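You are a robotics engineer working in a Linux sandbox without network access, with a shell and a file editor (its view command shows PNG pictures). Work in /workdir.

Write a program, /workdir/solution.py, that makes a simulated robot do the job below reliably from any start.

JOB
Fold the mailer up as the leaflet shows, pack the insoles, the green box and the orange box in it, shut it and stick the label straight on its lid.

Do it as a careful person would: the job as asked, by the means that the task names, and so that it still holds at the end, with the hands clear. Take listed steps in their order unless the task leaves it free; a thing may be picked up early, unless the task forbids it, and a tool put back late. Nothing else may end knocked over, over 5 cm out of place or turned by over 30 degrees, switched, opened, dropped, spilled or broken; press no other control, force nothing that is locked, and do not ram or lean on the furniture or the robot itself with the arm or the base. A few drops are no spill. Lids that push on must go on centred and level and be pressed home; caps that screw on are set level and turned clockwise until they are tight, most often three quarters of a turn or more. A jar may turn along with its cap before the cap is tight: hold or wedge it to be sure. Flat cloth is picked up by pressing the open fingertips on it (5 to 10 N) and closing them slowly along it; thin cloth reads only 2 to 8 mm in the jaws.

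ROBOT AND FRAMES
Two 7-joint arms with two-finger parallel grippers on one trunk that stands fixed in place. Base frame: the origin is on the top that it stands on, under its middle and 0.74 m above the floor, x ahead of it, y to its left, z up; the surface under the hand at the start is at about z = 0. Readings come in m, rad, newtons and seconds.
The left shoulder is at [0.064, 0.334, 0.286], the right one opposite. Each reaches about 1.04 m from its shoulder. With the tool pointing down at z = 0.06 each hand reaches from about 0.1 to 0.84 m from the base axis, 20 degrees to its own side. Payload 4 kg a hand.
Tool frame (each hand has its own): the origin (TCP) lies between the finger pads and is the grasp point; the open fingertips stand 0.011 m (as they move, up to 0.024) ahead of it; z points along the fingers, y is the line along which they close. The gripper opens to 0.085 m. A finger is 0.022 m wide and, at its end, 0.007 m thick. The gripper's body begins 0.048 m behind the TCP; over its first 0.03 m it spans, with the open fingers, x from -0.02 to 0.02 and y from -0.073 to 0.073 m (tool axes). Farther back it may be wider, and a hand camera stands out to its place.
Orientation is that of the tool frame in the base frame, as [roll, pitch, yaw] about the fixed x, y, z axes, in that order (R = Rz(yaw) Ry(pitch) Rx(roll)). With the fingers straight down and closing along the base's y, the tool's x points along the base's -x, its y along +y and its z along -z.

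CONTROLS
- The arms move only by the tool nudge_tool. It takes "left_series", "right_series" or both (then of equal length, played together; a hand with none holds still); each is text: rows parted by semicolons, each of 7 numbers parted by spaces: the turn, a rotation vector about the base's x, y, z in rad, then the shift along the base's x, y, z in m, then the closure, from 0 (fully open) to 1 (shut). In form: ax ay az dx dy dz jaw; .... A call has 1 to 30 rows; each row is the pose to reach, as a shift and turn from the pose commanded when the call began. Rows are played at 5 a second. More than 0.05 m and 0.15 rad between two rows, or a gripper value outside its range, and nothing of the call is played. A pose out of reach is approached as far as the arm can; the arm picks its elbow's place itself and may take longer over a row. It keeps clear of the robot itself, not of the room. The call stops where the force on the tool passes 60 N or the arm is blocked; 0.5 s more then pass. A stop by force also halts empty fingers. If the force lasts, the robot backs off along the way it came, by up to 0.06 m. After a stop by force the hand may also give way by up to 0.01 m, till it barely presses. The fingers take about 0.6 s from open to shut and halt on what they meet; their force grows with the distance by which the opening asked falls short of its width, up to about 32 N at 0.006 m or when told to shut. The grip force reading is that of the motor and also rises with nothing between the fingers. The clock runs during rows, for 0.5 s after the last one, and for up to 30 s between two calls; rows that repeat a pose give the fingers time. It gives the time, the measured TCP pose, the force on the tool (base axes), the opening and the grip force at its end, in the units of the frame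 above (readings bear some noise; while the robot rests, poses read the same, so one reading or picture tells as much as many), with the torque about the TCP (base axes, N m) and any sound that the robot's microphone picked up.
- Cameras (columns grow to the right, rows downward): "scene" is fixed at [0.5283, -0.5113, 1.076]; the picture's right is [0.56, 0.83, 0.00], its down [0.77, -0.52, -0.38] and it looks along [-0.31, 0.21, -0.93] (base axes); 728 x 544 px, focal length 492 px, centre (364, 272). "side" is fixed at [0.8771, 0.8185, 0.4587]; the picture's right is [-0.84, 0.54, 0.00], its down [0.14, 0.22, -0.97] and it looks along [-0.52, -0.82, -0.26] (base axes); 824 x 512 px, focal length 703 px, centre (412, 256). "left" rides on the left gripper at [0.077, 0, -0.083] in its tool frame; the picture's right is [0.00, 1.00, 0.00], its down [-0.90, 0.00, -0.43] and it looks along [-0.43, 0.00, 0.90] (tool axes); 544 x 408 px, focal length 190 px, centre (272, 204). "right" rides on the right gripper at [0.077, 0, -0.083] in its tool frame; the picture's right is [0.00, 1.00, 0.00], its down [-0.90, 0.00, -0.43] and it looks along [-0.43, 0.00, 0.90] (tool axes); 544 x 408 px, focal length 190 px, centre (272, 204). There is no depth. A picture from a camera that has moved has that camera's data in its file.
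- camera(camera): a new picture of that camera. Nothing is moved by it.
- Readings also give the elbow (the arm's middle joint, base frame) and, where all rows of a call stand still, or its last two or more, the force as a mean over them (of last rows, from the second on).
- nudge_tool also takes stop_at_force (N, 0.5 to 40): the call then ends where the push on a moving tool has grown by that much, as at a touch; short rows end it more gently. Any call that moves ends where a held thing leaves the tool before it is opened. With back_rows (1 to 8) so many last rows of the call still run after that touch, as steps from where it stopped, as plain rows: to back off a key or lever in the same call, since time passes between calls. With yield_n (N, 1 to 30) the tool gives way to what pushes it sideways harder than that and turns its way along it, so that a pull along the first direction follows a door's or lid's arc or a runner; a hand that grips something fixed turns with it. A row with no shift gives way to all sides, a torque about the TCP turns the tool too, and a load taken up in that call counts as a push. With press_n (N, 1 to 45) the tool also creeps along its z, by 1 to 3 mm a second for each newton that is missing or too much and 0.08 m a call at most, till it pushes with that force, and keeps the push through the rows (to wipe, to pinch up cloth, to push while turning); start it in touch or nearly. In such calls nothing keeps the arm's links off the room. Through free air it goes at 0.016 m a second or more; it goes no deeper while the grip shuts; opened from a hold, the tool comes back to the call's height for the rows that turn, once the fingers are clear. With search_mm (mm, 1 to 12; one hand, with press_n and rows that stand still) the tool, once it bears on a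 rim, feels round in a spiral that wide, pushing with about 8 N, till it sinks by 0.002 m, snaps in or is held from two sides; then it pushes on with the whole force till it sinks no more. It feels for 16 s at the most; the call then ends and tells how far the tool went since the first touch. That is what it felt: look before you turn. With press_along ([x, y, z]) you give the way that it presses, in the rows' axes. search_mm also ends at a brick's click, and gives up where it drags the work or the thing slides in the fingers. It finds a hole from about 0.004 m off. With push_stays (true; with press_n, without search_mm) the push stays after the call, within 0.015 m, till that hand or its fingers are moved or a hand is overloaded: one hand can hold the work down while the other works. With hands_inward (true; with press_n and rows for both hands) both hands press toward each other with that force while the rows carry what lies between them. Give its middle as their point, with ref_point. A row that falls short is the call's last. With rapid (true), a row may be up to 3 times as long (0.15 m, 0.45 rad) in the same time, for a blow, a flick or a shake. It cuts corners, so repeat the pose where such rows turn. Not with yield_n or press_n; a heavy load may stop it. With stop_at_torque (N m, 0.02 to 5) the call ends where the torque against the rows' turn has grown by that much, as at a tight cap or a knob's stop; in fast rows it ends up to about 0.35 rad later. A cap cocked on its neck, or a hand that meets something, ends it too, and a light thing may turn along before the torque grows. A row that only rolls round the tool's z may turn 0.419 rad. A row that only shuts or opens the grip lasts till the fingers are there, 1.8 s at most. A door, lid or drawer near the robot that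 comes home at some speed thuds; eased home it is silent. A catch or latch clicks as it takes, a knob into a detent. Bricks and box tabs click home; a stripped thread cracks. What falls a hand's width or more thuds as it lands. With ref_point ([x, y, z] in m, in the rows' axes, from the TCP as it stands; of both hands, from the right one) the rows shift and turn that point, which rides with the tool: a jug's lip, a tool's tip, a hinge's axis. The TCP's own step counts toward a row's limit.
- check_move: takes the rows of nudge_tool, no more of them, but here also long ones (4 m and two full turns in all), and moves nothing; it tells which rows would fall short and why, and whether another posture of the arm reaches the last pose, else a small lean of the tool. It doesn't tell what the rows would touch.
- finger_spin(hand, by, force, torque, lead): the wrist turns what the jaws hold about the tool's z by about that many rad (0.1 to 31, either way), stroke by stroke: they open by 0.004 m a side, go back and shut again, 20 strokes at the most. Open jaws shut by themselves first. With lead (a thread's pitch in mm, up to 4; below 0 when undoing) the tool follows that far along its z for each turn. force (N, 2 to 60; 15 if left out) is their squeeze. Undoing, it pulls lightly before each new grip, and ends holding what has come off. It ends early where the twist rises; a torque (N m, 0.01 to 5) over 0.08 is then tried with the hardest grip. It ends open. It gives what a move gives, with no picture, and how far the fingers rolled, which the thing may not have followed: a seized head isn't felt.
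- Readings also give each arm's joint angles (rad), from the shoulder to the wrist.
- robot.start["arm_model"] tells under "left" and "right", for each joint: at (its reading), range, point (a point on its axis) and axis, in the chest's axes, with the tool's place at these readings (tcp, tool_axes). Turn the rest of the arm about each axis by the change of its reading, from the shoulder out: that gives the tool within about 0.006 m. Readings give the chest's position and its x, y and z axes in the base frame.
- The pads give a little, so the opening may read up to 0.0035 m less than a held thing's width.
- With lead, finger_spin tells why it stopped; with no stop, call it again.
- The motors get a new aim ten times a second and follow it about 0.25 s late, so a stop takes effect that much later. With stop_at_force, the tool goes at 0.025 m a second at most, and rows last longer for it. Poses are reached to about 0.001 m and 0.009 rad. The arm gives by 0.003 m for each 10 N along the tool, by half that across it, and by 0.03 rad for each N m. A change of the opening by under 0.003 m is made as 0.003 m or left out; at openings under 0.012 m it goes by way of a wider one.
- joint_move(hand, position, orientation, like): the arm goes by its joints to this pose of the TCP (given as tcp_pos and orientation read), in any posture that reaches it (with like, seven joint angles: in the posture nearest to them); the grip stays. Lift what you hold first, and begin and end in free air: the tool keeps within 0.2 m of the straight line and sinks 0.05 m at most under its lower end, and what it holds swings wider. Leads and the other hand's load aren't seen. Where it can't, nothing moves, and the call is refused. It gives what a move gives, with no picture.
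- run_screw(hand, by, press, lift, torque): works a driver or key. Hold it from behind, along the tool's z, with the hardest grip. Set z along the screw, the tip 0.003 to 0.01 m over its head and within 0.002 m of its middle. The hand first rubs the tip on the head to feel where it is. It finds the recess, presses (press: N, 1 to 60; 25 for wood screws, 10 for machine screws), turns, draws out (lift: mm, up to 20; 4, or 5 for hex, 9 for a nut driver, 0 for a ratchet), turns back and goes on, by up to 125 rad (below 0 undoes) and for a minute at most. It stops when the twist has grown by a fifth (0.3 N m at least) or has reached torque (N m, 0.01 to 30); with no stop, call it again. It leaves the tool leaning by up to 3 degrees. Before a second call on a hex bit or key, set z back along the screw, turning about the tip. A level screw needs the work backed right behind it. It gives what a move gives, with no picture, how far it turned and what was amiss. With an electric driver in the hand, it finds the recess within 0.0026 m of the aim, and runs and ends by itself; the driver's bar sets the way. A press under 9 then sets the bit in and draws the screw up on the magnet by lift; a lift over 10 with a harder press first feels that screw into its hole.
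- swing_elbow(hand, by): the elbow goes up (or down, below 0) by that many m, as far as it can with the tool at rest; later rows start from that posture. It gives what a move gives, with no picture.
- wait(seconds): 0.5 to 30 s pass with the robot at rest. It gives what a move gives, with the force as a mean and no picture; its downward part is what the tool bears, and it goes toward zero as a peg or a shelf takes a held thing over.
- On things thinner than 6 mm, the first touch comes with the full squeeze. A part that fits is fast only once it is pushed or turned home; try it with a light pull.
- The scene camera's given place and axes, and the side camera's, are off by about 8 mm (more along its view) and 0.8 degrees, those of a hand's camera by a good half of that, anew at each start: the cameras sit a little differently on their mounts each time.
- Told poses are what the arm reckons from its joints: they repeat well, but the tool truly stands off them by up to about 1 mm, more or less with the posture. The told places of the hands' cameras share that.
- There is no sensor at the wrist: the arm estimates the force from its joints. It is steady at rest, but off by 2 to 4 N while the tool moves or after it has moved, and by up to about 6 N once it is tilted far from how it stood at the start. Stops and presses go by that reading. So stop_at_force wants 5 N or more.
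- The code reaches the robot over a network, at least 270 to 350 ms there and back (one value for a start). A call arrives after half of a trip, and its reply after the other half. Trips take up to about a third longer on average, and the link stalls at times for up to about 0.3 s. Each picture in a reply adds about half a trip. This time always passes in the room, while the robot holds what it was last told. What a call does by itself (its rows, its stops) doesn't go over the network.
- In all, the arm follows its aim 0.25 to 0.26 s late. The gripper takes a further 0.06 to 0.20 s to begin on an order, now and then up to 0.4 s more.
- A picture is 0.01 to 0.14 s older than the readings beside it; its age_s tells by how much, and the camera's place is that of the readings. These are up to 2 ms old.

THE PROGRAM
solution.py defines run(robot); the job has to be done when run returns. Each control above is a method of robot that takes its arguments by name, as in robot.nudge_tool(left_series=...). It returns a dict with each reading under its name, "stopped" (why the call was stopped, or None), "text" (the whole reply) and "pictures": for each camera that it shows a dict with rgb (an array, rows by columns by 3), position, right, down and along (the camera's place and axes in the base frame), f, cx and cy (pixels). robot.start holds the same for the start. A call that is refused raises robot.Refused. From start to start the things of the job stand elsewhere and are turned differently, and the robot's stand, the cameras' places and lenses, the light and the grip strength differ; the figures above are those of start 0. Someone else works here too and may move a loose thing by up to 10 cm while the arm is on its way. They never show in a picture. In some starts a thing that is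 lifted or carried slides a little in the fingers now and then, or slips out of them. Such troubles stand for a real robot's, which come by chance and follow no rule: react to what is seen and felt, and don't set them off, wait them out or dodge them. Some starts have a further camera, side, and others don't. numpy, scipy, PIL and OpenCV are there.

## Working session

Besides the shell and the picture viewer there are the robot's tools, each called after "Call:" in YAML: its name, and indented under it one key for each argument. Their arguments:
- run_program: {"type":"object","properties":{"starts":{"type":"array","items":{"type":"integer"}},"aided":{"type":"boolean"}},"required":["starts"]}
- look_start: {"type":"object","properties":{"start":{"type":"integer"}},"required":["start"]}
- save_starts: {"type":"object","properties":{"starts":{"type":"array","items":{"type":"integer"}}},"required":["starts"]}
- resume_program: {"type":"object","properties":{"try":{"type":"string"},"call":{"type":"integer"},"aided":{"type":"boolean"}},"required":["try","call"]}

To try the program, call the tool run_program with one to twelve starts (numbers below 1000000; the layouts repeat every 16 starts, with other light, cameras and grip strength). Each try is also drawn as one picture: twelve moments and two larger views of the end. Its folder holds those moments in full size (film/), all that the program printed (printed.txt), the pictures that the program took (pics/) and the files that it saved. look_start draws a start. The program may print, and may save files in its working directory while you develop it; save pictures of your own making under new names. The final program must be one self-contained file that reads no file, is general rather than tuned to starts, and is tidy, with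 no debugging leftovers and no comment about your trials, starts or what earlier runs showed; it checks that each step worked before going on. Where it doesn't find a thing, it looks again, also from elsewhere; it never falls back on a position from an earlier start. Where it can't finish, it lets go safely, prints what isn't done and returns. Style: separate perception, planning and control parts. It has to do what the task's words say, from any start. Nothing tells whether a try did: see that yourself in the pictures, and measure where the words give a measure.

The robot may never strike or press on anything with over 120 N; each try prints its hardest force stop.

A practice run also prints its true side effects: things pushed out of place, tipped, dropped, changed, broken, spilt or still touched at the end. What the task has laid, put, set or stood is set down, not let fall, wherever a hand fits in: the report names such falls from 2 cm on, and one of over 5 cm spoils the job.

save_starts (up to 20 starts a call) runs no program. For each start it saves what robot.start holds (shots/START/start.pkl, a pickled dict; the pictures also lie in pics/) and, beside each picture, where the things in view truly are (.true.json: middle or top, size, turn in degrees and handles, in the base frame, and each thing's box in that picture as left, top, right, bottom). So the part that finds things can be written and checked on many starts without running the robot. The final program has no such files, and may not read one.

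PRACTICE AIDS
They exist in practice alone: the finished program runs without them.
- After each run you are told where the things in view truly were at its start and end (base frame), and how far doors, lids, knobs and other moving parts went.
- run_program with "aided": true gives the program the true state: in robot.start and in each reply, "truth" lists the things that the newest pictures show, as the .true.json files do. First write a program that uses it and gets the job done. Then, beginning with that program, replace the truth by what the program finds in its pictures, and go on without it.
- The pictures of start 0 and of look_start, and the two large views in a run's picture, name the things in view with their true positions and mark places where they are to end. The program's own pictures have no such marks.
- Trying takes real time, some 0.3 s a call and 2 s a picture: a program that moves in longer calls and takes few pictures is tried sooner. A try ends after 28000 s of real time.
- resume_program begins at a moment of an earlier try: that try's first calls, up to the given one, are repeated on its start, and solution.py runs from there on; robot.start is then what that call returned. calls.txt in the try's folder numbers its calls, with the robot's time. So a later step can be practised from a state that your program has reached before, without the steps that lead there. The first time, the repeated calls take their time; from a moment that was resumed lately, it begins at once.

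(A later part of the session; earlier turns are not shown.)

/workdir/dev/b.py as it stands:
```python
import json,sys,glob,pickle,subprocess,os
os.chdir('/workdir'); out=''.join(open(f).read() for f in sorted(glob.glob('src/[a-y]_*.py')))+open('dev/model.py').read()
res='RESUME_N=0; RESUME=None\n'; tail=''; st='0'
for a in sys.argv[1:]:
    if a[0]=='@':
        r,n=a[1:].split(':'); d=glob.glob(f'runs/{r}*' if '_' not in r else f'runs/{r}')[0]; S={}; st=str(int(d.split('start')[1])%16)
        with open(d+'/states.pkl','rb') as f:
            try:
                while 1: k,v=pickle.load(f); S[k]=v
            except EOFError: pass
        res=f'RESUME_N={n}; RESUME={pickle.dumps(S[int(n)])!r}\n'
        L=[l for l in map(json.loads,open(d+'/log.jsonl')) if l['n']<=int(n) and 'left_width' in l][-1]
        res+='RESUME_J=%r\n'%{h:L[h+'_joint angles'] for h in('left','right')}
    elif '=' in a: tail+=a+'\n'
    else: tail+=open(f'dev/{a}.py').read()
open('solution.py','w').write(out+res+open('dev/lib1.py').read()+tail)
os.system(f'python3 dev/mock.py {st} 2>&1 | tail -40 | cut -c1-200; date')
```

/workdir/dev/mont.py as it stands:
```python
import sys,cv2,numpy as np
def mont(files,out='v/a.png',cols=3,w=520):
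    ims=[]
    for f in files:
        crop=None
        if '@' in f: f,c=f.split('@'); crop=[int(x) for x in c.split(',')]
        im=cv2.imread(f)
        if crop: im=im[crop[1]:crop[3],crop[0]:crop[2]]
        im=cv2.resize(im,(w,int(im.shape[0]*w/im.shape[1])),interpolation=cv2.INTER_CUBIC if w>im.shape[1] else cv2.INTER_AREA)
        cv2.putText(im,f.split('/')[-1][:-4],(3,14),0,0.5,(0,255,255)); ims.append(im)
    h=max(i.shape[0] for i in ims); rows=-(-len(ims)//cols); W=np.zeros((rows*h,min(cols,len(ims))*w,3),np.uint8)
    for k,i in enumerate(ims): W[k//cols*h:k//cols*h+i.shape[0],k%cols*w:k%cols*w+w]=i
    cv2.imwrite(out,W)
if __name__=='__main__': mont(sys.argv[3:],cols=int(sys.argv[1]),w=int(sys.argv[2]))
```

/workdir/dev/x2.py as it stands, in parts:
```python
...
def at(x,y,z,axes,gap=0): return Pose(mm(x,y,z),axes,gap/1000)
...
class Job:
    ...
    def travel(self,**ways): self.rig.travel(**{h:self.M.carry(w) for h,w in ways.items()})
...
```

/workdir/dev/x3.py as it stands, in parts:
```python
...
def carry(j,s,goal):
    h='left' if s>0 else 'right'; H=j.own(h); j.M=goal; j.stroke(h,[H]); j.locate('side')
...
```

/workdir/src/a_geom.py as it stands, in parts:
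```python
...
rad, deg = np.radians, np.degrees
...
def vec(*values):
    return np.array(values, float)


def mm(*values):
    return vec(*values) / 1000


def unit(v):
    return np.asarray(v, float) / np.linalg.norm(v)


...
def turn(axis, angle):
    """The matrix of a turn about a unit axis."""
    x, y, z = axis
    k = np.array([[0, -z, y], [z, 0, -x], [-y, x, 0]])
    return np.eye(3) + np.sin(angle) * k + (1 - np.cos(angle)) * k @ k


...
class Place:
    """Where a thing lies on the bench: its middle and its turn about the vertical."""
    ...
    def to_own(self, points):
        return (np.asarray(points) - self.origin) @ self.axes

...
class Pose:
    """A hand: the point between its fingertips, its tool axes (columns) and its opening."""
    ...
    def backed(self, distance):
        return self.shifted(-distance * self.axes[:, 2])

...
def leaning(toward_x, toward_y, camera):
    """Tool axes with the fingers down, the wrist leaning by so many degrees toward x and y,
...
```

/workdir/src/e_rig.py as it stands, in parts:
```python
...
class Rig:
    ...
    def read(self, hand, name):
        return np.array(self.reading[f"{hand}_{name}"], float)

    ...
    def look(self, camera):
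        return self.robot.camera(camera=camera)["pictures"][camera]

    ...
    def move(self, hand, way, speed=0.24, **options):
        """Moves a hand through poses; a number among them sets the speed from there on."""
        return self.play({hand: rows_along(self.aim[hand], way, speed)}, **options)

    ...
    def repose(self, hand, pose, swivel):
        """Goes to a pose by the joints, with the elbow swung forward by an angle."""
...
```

View /workdir/v/a.png

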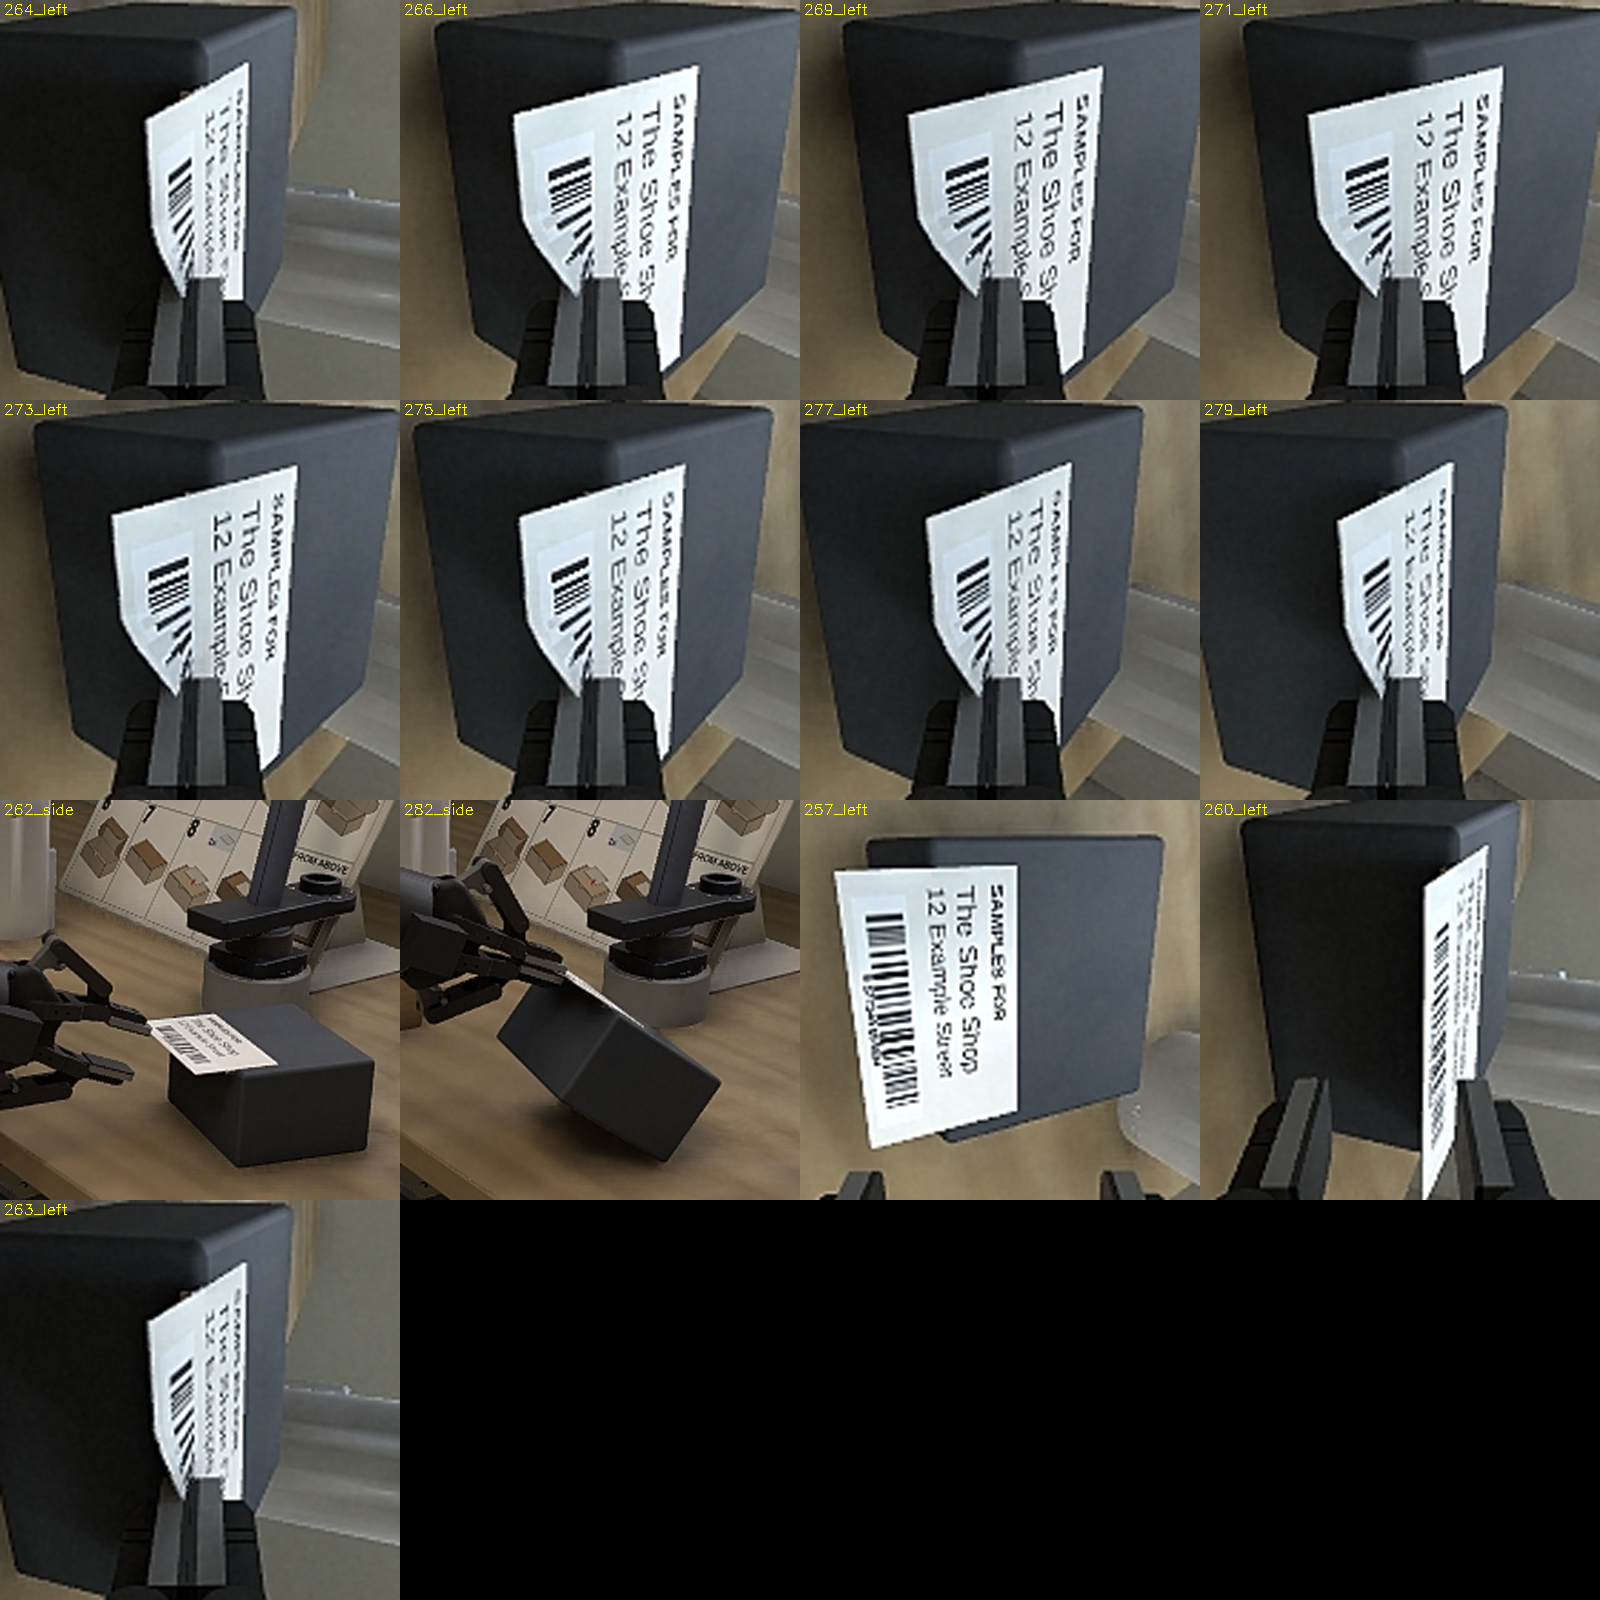

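```bash
cd /workdir && ls runs/002_start0/pics/*.png runs/003_start14/pics/*.png; ls v; python3 dev/mont.py 4 400 $(ls runs/002_start0/pics/*.png runs/003_start14/pics/*.png | grep -v 000_ | head -16)
```

```text
runs/002_start0/pics/000_left.png
runs/002_start0/pics/000_right.png
runs/002_start0/pics/000_scene.png
runs/002_start0/pics/000_side.png
runs/002_start0/pics/003_left.png
runs/002_start0/pics/006_left.png
runs/002_start0/pics/008_left.png
runs/002_start0/pics/010_left.png
runs/002_start0/pics/013_left.png
runs/002_start0/pics/022_scene.png
runs/002_start0/pics/025_scene.png
runs/003_start14/pics/000_left.png
runs/003_start14/pics/000_right.png
runs/003_start14/pics/000_scene.png
runs/003_start14/pics/000_side.png
runs/003_start14/pics/009_left.png
runs/003_start14/pics/010_side.png
runs/003_start14/pics/023_left.png
runs/003_start14/pics/024_side.png
runs/003_start14/pics/027_left.png
a.png
b.png
sc0.png
sc1.png
sc2.png
sc3.png
```

View /workdir/v/a.png

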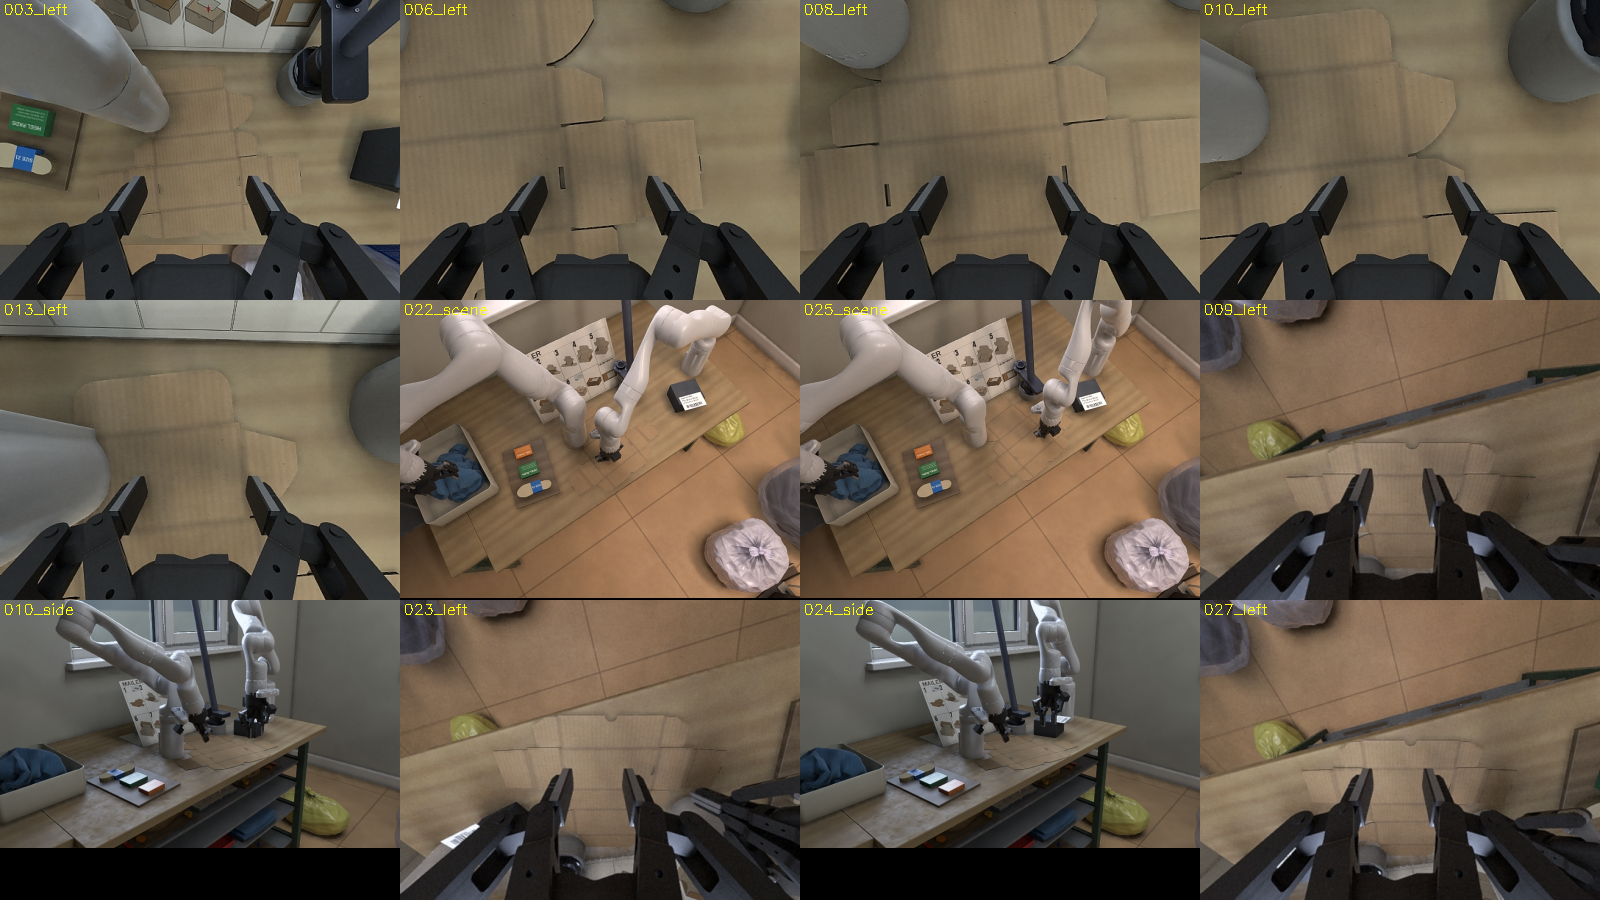

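```bash
cd /workdir && cat > dev/x4.py <<'E'
def pointing(z,camera):
    z=unit(z); x=unit(camera-z*(camera@z)); return np.column_stack([x,np.cross(z,x),z])
def lab(j):
    rig=j.rig; t=j.s.truth['label']; P=Place(*t['centre'][:2],rad(t['yaw'])); h='left'
    V={73:0}.get(round(t['yaw']),1 if t['centre'][0]>0.2 else 2)
    x0=[0,38,38][V]; print('variant',V)
    def pe(a,p,gap=0):
        z=vec(0,np.cos(rad(a)),-np.sin(rad(a)))
        return Pose(mm(x0,-11+p,75.5)-z*(10+p)/1000,pointing(z,-X),gap/1000)
    def go(way,v=0.02):
        rig.move(h,P.carry(way),v); rig.look(h); t=j.s.truth['label']; print(P.to_own(t['centre']),t['tilt'],t['foot_top_z'],j.s.truth['label feeder']['centre'],(rig.read(h,'force')@P.axes).round())
    rig.repose(h,P.carry([at(20,-90,170,leaning(0,-40,-X),60)])[0],0)
    rig.travel(left=P.carry([pe(15,0,30).backed(0.04)])); rig.look(h)
    go([pe(15,0,30),pe(15,0,15),pe(15,0),pe(15,0)],0.05)
    if V<2:
        go([pe(40,0),pe(60,0)]); go([pe(88,0)])
        for a,p in((88,3),(88,6),(88,12),(80,22),(75,34),(70,50)): go([pe(a,p)])
    else:
        def side(a,front):
            g=pe(15,0); R=turn(Y,-rad(a)); c=mm(front,0,75.5); return Pose(c+R@(g.tip-c),R@g.axes)
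        for a,f in((15,20),(30,17),(40,10),(45,0),(45,-17),(45,-35),(45,-60)): go([side(a,f)])
    rig.look('side')
E
python3 dev/lay.py | cut -c1-110; python3 dev/b.py x2 x4 'DO="lab(j)"'; python3 dev/mock.py 3;python3 dev/mock.py 2;python3 dev/mock.py 6;python3 dev/mock.py 4
```

```text
0 M 0.221,-0.220,96 feeder 0.178,0.179,73 label 0.225,0.164,73 board 0.086,-0.572,-103 ['work t-shirt', 'laund
1 M 0.157,-0.172,106 feeder - label 0.107,0.163,62 board 0.173,-0.553,-173 ['work t-shirt', 'laundry tub']
2 M 0.194,-0.166,98 feeder - label 0.150,0.129,86 board 0.205,-0.623,180 ['work t-shirt', 'laundry tub']
3 M 0.228,-0.204,115 feeder - label 0.202,0.146,61 board 0.218,-0.636,1 ['work t-shirt', 'laundry tub']
4 M 0.222,-0.276,87 feeder - label 0.204,0.139,88 board 0.157,-0.601,68 ['work t-shirt', 'laundry tub']
5 M 0.187,-0.134,55 feeder 0.150,0.147,88 label 0.200,0.146,88 board 0.231,-0.558,-14 []
6 M 0.216,-0.170,72 feeder 0.202,0.170,103 label 0.250,0.181,103 board 0.242,-0.535,-180 []
7 M 0.197,-0.252,80 feeder - label 0.187,0.048,81 board 0.072,-0.626,96 ['work t-shirt', 'laundry tub']
8 M 0.103,0.165,-75 feeder 0.197,-0.105,-65 label 0.152,-0.126,-65 board - ['work t-shirt']
9 M 0.208,-0.274,117 feeder - label 0.201,0.096,104 board 0.170,-0.620,92 ['work t-shirt', 'laundry tub']
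10 M 0.211,-0.173,65 feeder - label 0.179,0.145,99 board - []
11 M 0.221,-0.190,127 feeder - label 0.228,0.147,83 board 0.127,-0.569,78 ['work t-shirt', 'laundry tub']
12 M 0.223,-0.235,81 feeder - label 0.194,0.050,75 board 0.240,-0.639,-177 ['work t-shirt']
13 M 0.214,-0.193,73 feeder - label 0.189,0.149,75 board 0.201,-0.645,178 ['work t-shirt', 'laundry tub']
14 M 0.222,-0.173,75 feeder 0.131,0.096,105 label 0.179,0.109,105 board 0.151,-0.587,94 ['work t-shirt']
15 M 0.152,-0.175,79 feeder - label 0.108,0.165,115 board 0.067,-0.571,87 ['work t-shirt', 'laundry tub']
mock ok, t 21
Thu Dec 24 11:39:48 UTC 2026
mock ok, t 21Traceback (most recent call last):
  File "/workdir/dev/mock.py", line 61, in <module>
    with contextlib.redirect_stdout(io.StringIO()): G['run'](m)
                                                    ~~~~~~~~^^^
  File "/workdir/solution.py", line 549, in run
    try: exec(DO)
         ~~~~^^^^
  File "<string>", line 1, in <module>
  File "/workdir/solution.py", line 565, in lab
    go([pe(15,0,30),pe(15,0,15),pe(15,0),pe(15,0)],0.05)
    ~~^^^^^^^^^^^^^^^^^^^^^^^^^^^^^^^^^^^^^^^^^^^^^^^^^^
  File "/workdir/solution.py", line 562, in go
    rig.move(h,P.carry(way),v); rig.look(h); t=j.s.truth['label']; print(P.to_own(t['centre']),t['tilt'],t['foot_top_z'],j.s.truth['label feeder']['centre'],(rig.read(h,'force')@P.axes).round())
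                                                                                                                         ~~~~~~~~~^^^^^^^^^^^^^^^^
KeyError: 'label feeder'
Traceback (most recent call last):
  File "/workdir/dev/mock.py", line 61, in <module>
    with contextlib.redirect_stdout(io.StringIO()): G['run'](m)
                                                    ~~~~~~~~^^^
  File "/workdir/solution.py", line 549, in run
    try: exec(DO)
         ~~~~^^^^
  File "<string>", line 1, in <module>
  File "/workdir/solution.py", line 565, in lab
    go([pe(15,0,30),pe(15,0,15),pe(15,0),pe(15,0)],0.05)
    ~~^^^^^^^^^^^^^^^^^^^^^^^^^^^^^^^^^^^^^^^^^^^^^^^^^^
  File "/workdir/solution.py", line 562, in go
    rig.move(h,P.carry(way),v); rig.look(h); t=j.s.truth['label']; print(P.to_own(t['centre']),t['tilt'],t['foot_top_z'],j.s.truth['label feeder']['centre'],(rig.read(h,'force')@P.axes).round())
                                                                                                                         ~~~~~~~~~^^^^^^^^^^^^^^^^
KeyError: 'label feeder'
Traceback (most recent call last):
  File "/workdir/dev/mock.py", line 61, in <module>
    with contextlib.redirect_stdout(io.StringIO()): G['run'](m)
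                                                    ~~~~~~~~^^^
  File "/workdir/solution.py", line 549, in run
    try: exec(DO)
         ~~~~^^^^
  File "<string>", line 1, in <module>
  File "/workdir/solution.py", line 565, in lab
    go([pe(15,0,30),pe(15,0,15),pe(15,0),pe(15,0)],0.05)
    ~~^^^^^^^^^^^^^^^^^^^^^^^^^^^^^^^^^^^^^^^^^^^^^^^^^^
  File "/workdir/solution.py", line 562, in go
    rig.move(h,P.carry(way),v); rig.look(h); t=j.s.truth['label']; print(P.to_own(t['centre']),t['tilt'],t['foot_top_z'],j.s.truth['label feeder']['centre'],(rig.read(h,'force')@P.axes).round())
                                                                                                                         ~~~~~~~~~^^^^^^^^^^^^^^^^
KeyError: 'label feeder'
```

```bash
cd /workdir && python3 dev/mock.py 5; python3 dev/mock.py 6
```

```text
mock ok, t 19
mock ok, t 21
```

Call:
run_program:
  starts: [0,6,5]
  aided: true

```text
start 0: the program ran to its end; ended at 27 s after 22 calls; force stops 0; side effects: order label is still touched; order label does not stay where it was left; picture: runs/053_start0/film.png
truly, at the start (base frame, m): mailer middle [0.221, -0.22, 0.002], turned 96.0 degrees; insoles middle [0.16, -0.588, 0.017], turned -103.0 degrees; mailer inside top [0.217, -0.221, 0.003], turned 96.0 degrees; green box middle [0.081, -0.571, 0.017], turned -103.0 degrees; orange box middle [-0.002, -0.552, 0.017], turned -103.0 degrees; label middle [0.225, 0.164, 0.075], turned 73.0 degrees; work t-shirt middle [-0.052, -0.832, 0.048], its own corners (two of the hem, then the upper outer ends) [[-0.061, -0.738, 0.008], [-0.033, -0.842, 0.006], [-0.181, -0.751, 0.016], [0.007, -0.763, 0.005]], the middle of its top edge [-0.085, -0.942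, 0.008], 12% lying open; mailer right front ear middle [0.288, -0.102, 0.002], turned to -0.0 degrees (shut 90.0, open 0.0); laundry tub middle [-0.075, -0.84, 0.043], turned -180.0 degrees; mailer right inner wall middle [0.202, -0.03, 0.002], turned to -0.0 degrees (shut 90.0, open 0.0); mailer right wall top middle [0.206, -0.063, 0.002], turned to -0.0 degrees (shut 90.0, open 0.0); mailer right outer wall middle [0.209, -0.097, 0.002], turned to -0.0 degrees (shut 90.0, open 0.0); mailer front wall middle [0.3, -0.212, 0.002], turned to 0.0 degrees (shut 90.0, open 0.0); label feeder middle [0.178, 0.179, 0.038], turned 73.0 degrees; goods board middle [0.086, -0.572, 0.005], turned -103.0 degrees; mailer right back ear middle [0.133, -0.117, 0.002], turned to 0.0 degrees (shut 90.0, open 0.0)
truly, at the end (base frame, m): mailer middle [0.221, -0.22, 0.002], turned 96.0 degrees; insoles middle [0.16, -0.588, 0.017], turned -103.0 degrees; mailer inside top [0.217, -0.221, 0.003], turned 96.0 degrees; green box middle [0.081, -0.571, 0.017], turned -103.0 degrees; orange box middle [-0.002, -0.552, 0.017], turned -103.0 degrees; label middle [0.191, 0.176, 0.118], turned 73.0 degrees; label feeder middle [0.161, 0.184, 0.058], turned 73.0 degrees; work t-shirt middle [-0.052, -0.832, 0.048], its own corners (two of the hem, then the upper outer ends) [[-0.061, -0.738, 0.008], [-0.033, -0.842, 0.006], [-0.181, -0.751, 0.016], [0.007, -0.763, 0.005]], the middle of its top edge [-0.085, -0.942, 0.008], 12% lying open; mailer right inner wall middle [0.202, -0.03, 0.002], turned to -0.0 degrees (shut 90.0, open 0.0); mailer right wall top middle [0.206, -0.063, 0.002], turned to -0.0 degrees (shut 90.0, open 0.0); laundry tub middle [-0.075, -0.84, 0.043], turned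 -180.0 degrees; mailer right outer wall middle [0.209, -0.097, 0.002], turned to -0.0 degrees (shut 90.0, open 0.0); mailer right front ear middle [0.288, -0.102, 0.002], turned to -0.0 degrees (shut 90.0, open 0.0); mailer right back ear middle [0.133, -0.117, 0.002], turned to 0.0 degrees (shut 90.0, open 0.0); goods board middle [0.086, -0.572, 0.005], turned -103.0 degrees; right-foot press block middle [0.154, 0.045, -0.185], turned 0.0 degrees
truly, parts that move: mailer right front ear turns from 90 (shut) to 0 (open) degrees: -0 at the start, -0 to -0 on the way, -0 at the end; mailer right inner wall turns from 90 (shut) to 0 (open) degrees: -0 at the start, -0 to -0 on the way, -0 at the end; mailer right wall top turns from 90 (shut) to 0 (open) degrees: -0 at the start, -0 to -0 on the way, -0 at the end; mailer right outer wall turns from 90 (shut) to 0 (open) degrees: -0 at the start, -0 to -0 on the way, -0 at the end; mailer front wall turns from 90 (shut) to 0 (open) degrees: 0 at the start, 0 to 0 on the way, 0 at the end; mailer right back ear turns from 90 (shut) to 0 (open) degrees: 0 at the start, 0 to 0 on the way, 0 at the end
variant 0
[1] repose t4 M(221,-220,2|96|0) 
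[0.    0.    0.078] 0 [0.075, 0.081] [0.178, 0.179, 0.038] [2. 1. 2.]
[0.    0.    0.085] 0 [0.075, 0.095] [0.178, 0.179, 0.038] [-2. -3.  2.]
[0.    0.    0.086] 0 [0.075, 0.098] [0.178, 0.179, 0.038] [-0. -4. -0.]
[10] go t16 |l F(-1,-6,-7) e(-2,-2,-1) 
[0.001  0.0003 0.087 ] 1 [0.076, 0.099] [0.177, 0.179, 0.038] [ 1. -6. -7.]
[0.0004 0.0022 0.09  ] 2 [0.078, 0.102] [0.176, 0.179, 0.04] [ 1. -8. -5.]
[14] go t20 |l F(-3,-9,-3) e(-3,-3,-0) 
[-0.0001  0.0073  0.095 ] 5 [0.082, 0.109] [0.174, 0.18, 0.043] [  1. -10.  -3.]
[0.0007 0.0149 0.103 ] 10 [0.088, 0.118] [0.17, 0.181, 0.047] [ 1. -7. -4.]
[18] go t24 |l F(-2,-2,-6) e(-1,0,-2) 
[-0.     0.024  0.11 ] 16 [0.093, 0.127] [0.166, 0.182, 0.052] [-1. -3. -6.]
[20] go t26 |l F(1,4,-15) e(1,3,-5) 
[0.0015 0.036  0.118 ] 23 [0.099, 0.138] [0.161, 0.184, 0.058] [ -1.   4. -15.]
[22] end t26 M(221,-220,2|96|0) |l F(1,4,-15) e(1,3,-5)

start 6: the program ran to its end; ended at 29 s after 22 calls; force stops 0; side effects: order label is still touched; picture: runs/053_start6/film.png
truly, at the start (base frame, m): mailer middle [0.216, -0.17, 0.002], turned 72.0 degrees; insoles middle [0.242, -0.61, 0.017], turned -180.0 degrees; mailer inside top [0.212, -0.169, 0.003], turned 72.0 degrees; green box middle [0.242, -0.53, 0.017], turned -180.0 degrees; orange box middle [0.242, -0.445, 0.017], turned -180.0 degrees; label middle [0.25, 0.181, 0.075], turned 103.0 degrees; mailer right front ear middle [0.324, -0.087, 0.002], turned to -0.0 degrees (shut 90.0, open 0.0); mailer right inner wall middle [0.274, 0.012, 0.002], turned to -0.0 degrees (shut 90.0, open 0.0); mailer right wall top middle [0.264, -0.019, 0.002], turned to -0.0 degrees (shut 90.0, open 0.0); mailer right outer wall middle [0.254, -0.052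, 0.002], turned to -0.0 degrees (shut 90.0, open 0.0); mailer front wall middle [0.292, -0.194, 0.002], turned to 0.0 degrees (shut 90.0, open 0.0); mailer right back ear middle [0.175, -0.04, 0.002], turned to 0.0 degrees (shut 90.0, open 0.0); goods board middle [0.242, -0.535, 0.005], turned -180.0 degrees; label feeder middle [0.202, 0.17, 0.038], turned 103.0 degrees; mailer back wall middle [0.14, -0.146, 0.002], turned to -0.0 degrees (shut 90.0, open 0.0); mailer right lid wing middle [0.098, -0.023, 0.002], turned to 0.0 degrees (shut 90.0, open 0.0)
truly, at the end (base frame, m): mailer middle [0.216, -0.17, 0.002], turned 72.0 degrees; insoles middle [0.242, -0.61, 0.017], turned -180.0 degrees; mailer inside top [0.212, -0.169, 0.003], turned 72.0 degrees; green box middle [0.242, -0.53, 0.017], turned -180.0 degrees; orange box middle [0.242, -0.445, 0.017], turned -180.0 degrees; label middle [0.227, 0.176, 0.111], turned 106.0 degrees; label feeder middle [0.201, 0.171, 0.038], turned 103.0 degrees; mailer right inner wall middle [0.274, 0.012, 0.002], turned to -0.0 degrees (shut 90.0, open 0.0); mailer right wall top middle [0.264, -0.019, 0.002], turned to -0.0 degrees (shut 90.0, open 0.0); mailer right back ear middle [0.175, -0.04, 0.002], turned to 0.0 degrees (shut 90.0, open 0.0); mailer right outer wall middle [0.254, -0.052, 0.002], turned to -0.0 degrees (shut 90.0, open 0.0); mailer right lid wing middle [0.098, -0.023, 0.002], turned to 0.0 degrees (shut 90.0, open 0.0); goods board middle [0.242, -0.535, 0.005], turned -180.0 degrees; mailer right front ear middle [0.324, -0.087, 0.002], turned to -0.0 degrees (shut 90.0, open 0.0); right-foot layer board middle [0.058, 0.145, -0.192], turned 90.0 degrees; mailer back wall middle [0.14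, -0.146, 0.002], turned to -0.0 degrees (shut 90.0, open 0.0)
truly, parts that move: mailer right front ear turns from 90 (shut) to 0 (open) degrees: -0 at the start, -0 to -0 on the way, -0 at the end; mailer right inner wall turns from 90 (shut) to 0 (open) degrees: -0 at the start, -0 to -0 on the way, -0 at the end; mailer right wall top turns from 90 (shut) to 0 (open) degrees: -0 at the start, -0 to -0 on the way, -0 at the end; mailer right outer wall turns from 90 (shut) to 0 (open) degrees: -0 at the start, -0 to -0 on the way, -0 at the end; mailer front wall turns from 90 (shut) to 0 (open) degrees: 0 at the start, 0 to 0 on the way, 0 at the end; mailer right back ear turns from 90 (shut) to 0 (open) degrees: 0 at the start, 0 to 0 on the way, 0 at the end; mailer back wall turns from 90 (shut) to 0 (open) degrees: -0 at the start, -0 to -0 on the way, -0 at the end; mailer right lid wing turns from 90 (shut) to 0 (open) degrees: 0 at the start, 0 to 0 on the way, 0 at the end
variant 1
[1] repose t4 M(216,-170,2|72|0) 
[0.    0.    0.079] 0 [0.075, 0.082] [0.202, 0.17, 0.038] [ 2. -2.  1.]
[6] go t13 |l F(1,-5,-1) e(0,-1,0) 
[-0.001   0.0002  0.085 ] 0 [0.075, 0.095] [0.202, 0.17, 0.038] [-2. -5. -1.]
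[-0.0019  0.0004  0.087 ] 0 [0.075, 0.098] [0.202, 0.17, 0.038] [-1. -4. -0.]
[10] go t17 |l F(4,-6,-5) e(2,-2,-2) 
[-0.0007  0.0012  0.087 ] 0 [0.076, 0.099] [0.201, 0.171, 0.038] [ 0. -7. -5.]
[-0.0013  0.0034  0.09  ] 2 [0.078, 0.103] [0.199, 0.171, 0.04] [ 1. -7. -5.]
[-0.0012  0.0126  0.092 ] 22 [0.075, 0.11] [0.201, 0.171, 0.038] [-1.  0.  1.]
[-0.001   0.0177  0.097 ] 34 [0.075, 0.119] [0.201, 0.171, 0.038] [-0.  1.  1.]
[0.0001 0.0226 0.103 ] 56 [0.075, 0.131] [0.201, 0.171, 0.038] [ 0. -0.  0.]
[0.0003 0.0235 0.111 ] 71 [0.078, 0.144] [0.201, 0.171, 0.038] [ 1. -0. -0.]
[22] end t27 M(216,-170,2|72|0)

start 5: the program ran to its end; ended at 26 s after 20 calls; force stops 0; side effects: order label is still touched; picture: runs/053_start5/film.png
truly, at the start (base frame, m): mailer middle [0.187, -0.134, 0.002], turned 55.0 degrees; insoles middle [0.249, -0.485, 0.017], turned -14.0 degrees; mailer inside top [0.183, -0.131, 0.003], turned 55.0 degrees; green box middle [0.23, -0.563, 0.017], turned -14.0 degrees; orange box middle [0.21, -0.645, 0.017], turned -14.0 degrees; label middle [0.2, 0.146, 0.075], turned 88.0 degrees; mailer right front ear middle [0.315, -0.088, 0.002], turned to -0.0 degrees (shut 90.0, open 0.0); mailer right inner wall middle [0.297, 0.022, 0.002], turned to -0.0 degrees (shut 90.0, open 0.0); mailer right wall top middle [0.278, -0.005, 0.002], turned to -0.0 degrees (shut 90.0, open 0.0); mailer right outer wall middle [0.259, -0.033, 0.002], turned to -0.0 degrees (shut 90.0, open 0.0); goods board middle [0.231, -0.558, 0.005], turned -14.0 degrees; mailer right back ear middle [0.188, 0.002, 0.002], turned to 0.0 degrees (shut 90.0, open 0.0); mailer front wall middle [0.251, -0.179, 0.002], turned to 0.0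 degrees (shut 90.0, open 0.0); label feeder middle [0.15, 0.147, 0.038], turned 88.0 degrees; mailer back wall middle [0.122, -0.087, 0.002], turned to -0.0 degrees (shut 90.0, open 0.0); mailer right lid wing middle [0.119, 0.043, 0.002], turned to 0.0 degrees (shut 90.0, open 0.0)
truly, at the end (base frame, m): mailer middle [0.187, -0.134, 0.002], turned 55.0 degrees; insoles middle [0.249, -0.485, 0.017], turned -14.0 degrees; mailer inside top [0.183, -0.131, 0.003], turned 55.0 degrees; green box middle [0.23, -0.563, 0.017], turned -14.0 degrees; orange box middle [0.21, -0.645, 0.017], turned -14.0 degrees; label middle [0.199, 0.13, 0.116], turned 88.0 degrees; label feeder middle [0.15, 0.147, 0.038], turned 88.0 degrees; mailer right inner wall middle [0.297, 0.022, 0.002], turned to -0.0 degrees (shut 90.0, open 0.0); mailer right back ear middle [0.188, 0.002, 0.002], turned to 0.0 degrees (shut 90.0, open 0.0); mailer right wall top middle [0.278, -0.005, 0.002], turned to -0.0 degrees (shut 90.0, open 0.0); mailer right lid wing middle [0.119, 0.043, 0.002], turned to 0.0 degrees (shut 90.0, open 0.0); mailer right outer wall middle [0.259, -0.033, 0.002], turned to -0.0 degrees (shut 90.0, open 0.0); mailer right front ear middle [0.315, -0.088, 0.002], turned to -0.0 degrees (shut 90.0, open 0.0); mailer back wall middle [0.122, -0.087, 0.002], turned to -0.0 degrees (shut 90.0, open 0.0); mailer lid middle [0.058, -0.042, 0.002], turned to -0.0 degrees (shut 90.0, open 0.0); mailer tuck flap middle [-0.002, 0.001, 0.002], turned to -0.0 degrees (shut 90.0, open 0.0)
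truly, parts that move: mailer right front ear turns from 90 (shut) to 0 (open) degrees: -0 at the start, -0 to -0 on the way, -0 at the end; mailer right inner wall turns from 90 (shut) to 0 (open) degrees: -0 at the start, -0 to -0 on the way, -0 at the end; mailer right wall top turns from 90 (shut) to 0 (open) degrees: -0 at the start, -0 to -0 on the way, -0 at the end; mailer right outer wall turns from 90 (shut) to 0 (open) degrees: -0 at the start, -0 to -0 on the way, -0 at the end; mailer right back ear turns from 90 (shut) to 0 (open) degrees: 0 at the start, 0 to 0 on the way, 0 at the end; mailer front wall turns from 90 (shut) to 0 (open) degrees: 0 at the start, 0 to 0 on the way, 0 at the end; mailer back wall turns from 90 (shut) to 0 (open) degrees: -0 at the start, -0 to -0 on the way, -0 at the end; mailer right lid wing turns from 90 (shut) to 0 (open) degrees: 0 at the start, 0 to 0 on the way, 0 at the end
variant 2
[1] repose t4 M(187,-134,2|55|0) 
[-0.     0.001  0.078] 0 [0.075, 0.081] [0.15, 0.147, 0.038] [ 1. -0.  1.]
[6] go t12 |l F(2,3,4) e(0,0,1) 
[-0.001  0.001  0.082] 0 [0.075, 0.09] [0.15, 0.147, 0.038] [3. 2. 4.]
[-0.002   0.0009  0.086 ] 0 [0.075, 0.097] [0.15, 0.147, 0.038] [2. 1. 4.]
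[-0.006   0.0008  0.09  ] 5 [0.075, 0.104] [0.15, 0.147, 0.038] [ 3.  1. -0.]
[-0.0091  0.0017  0.094 ] 17 [0.075, 0.114] [0.15, 0.147, 0.038] [ 2. -0. -1.]
[-0.0121  0.0026  0.101 ] 26 [0.075, 0.126] [0.15, 0.147, 0.038] [ 3.  3. -1.]
[-0.0141  0.0025  0.107 ] 36 [0.075, 0.139] [0.15, 0.147, 0.038] [2. 2. 0.]
[-0.016   0.0004  0.116 ] 48 [0.075, 0.156] [0.15, 0.147, 0.038] [ 3.  1. -0.]
[20] end t25 M(187,-134,2|55|0)
```

```bash
cd /workdir; P=runs/053_start5/pics; Q=runs/053_start6/pics; python3 dev/mont.py 5 320 $(for f in $(ls $P/*left.png|tail -8) $(ls $Q/*left.png|tail -5); do echo $f@180,70,370,260; done) $(for f in $(ls $P/*side.png|tail -1) $(ls $Q/*side.png|tail -1); do echo $f; done)
```

```text
(no output)
```

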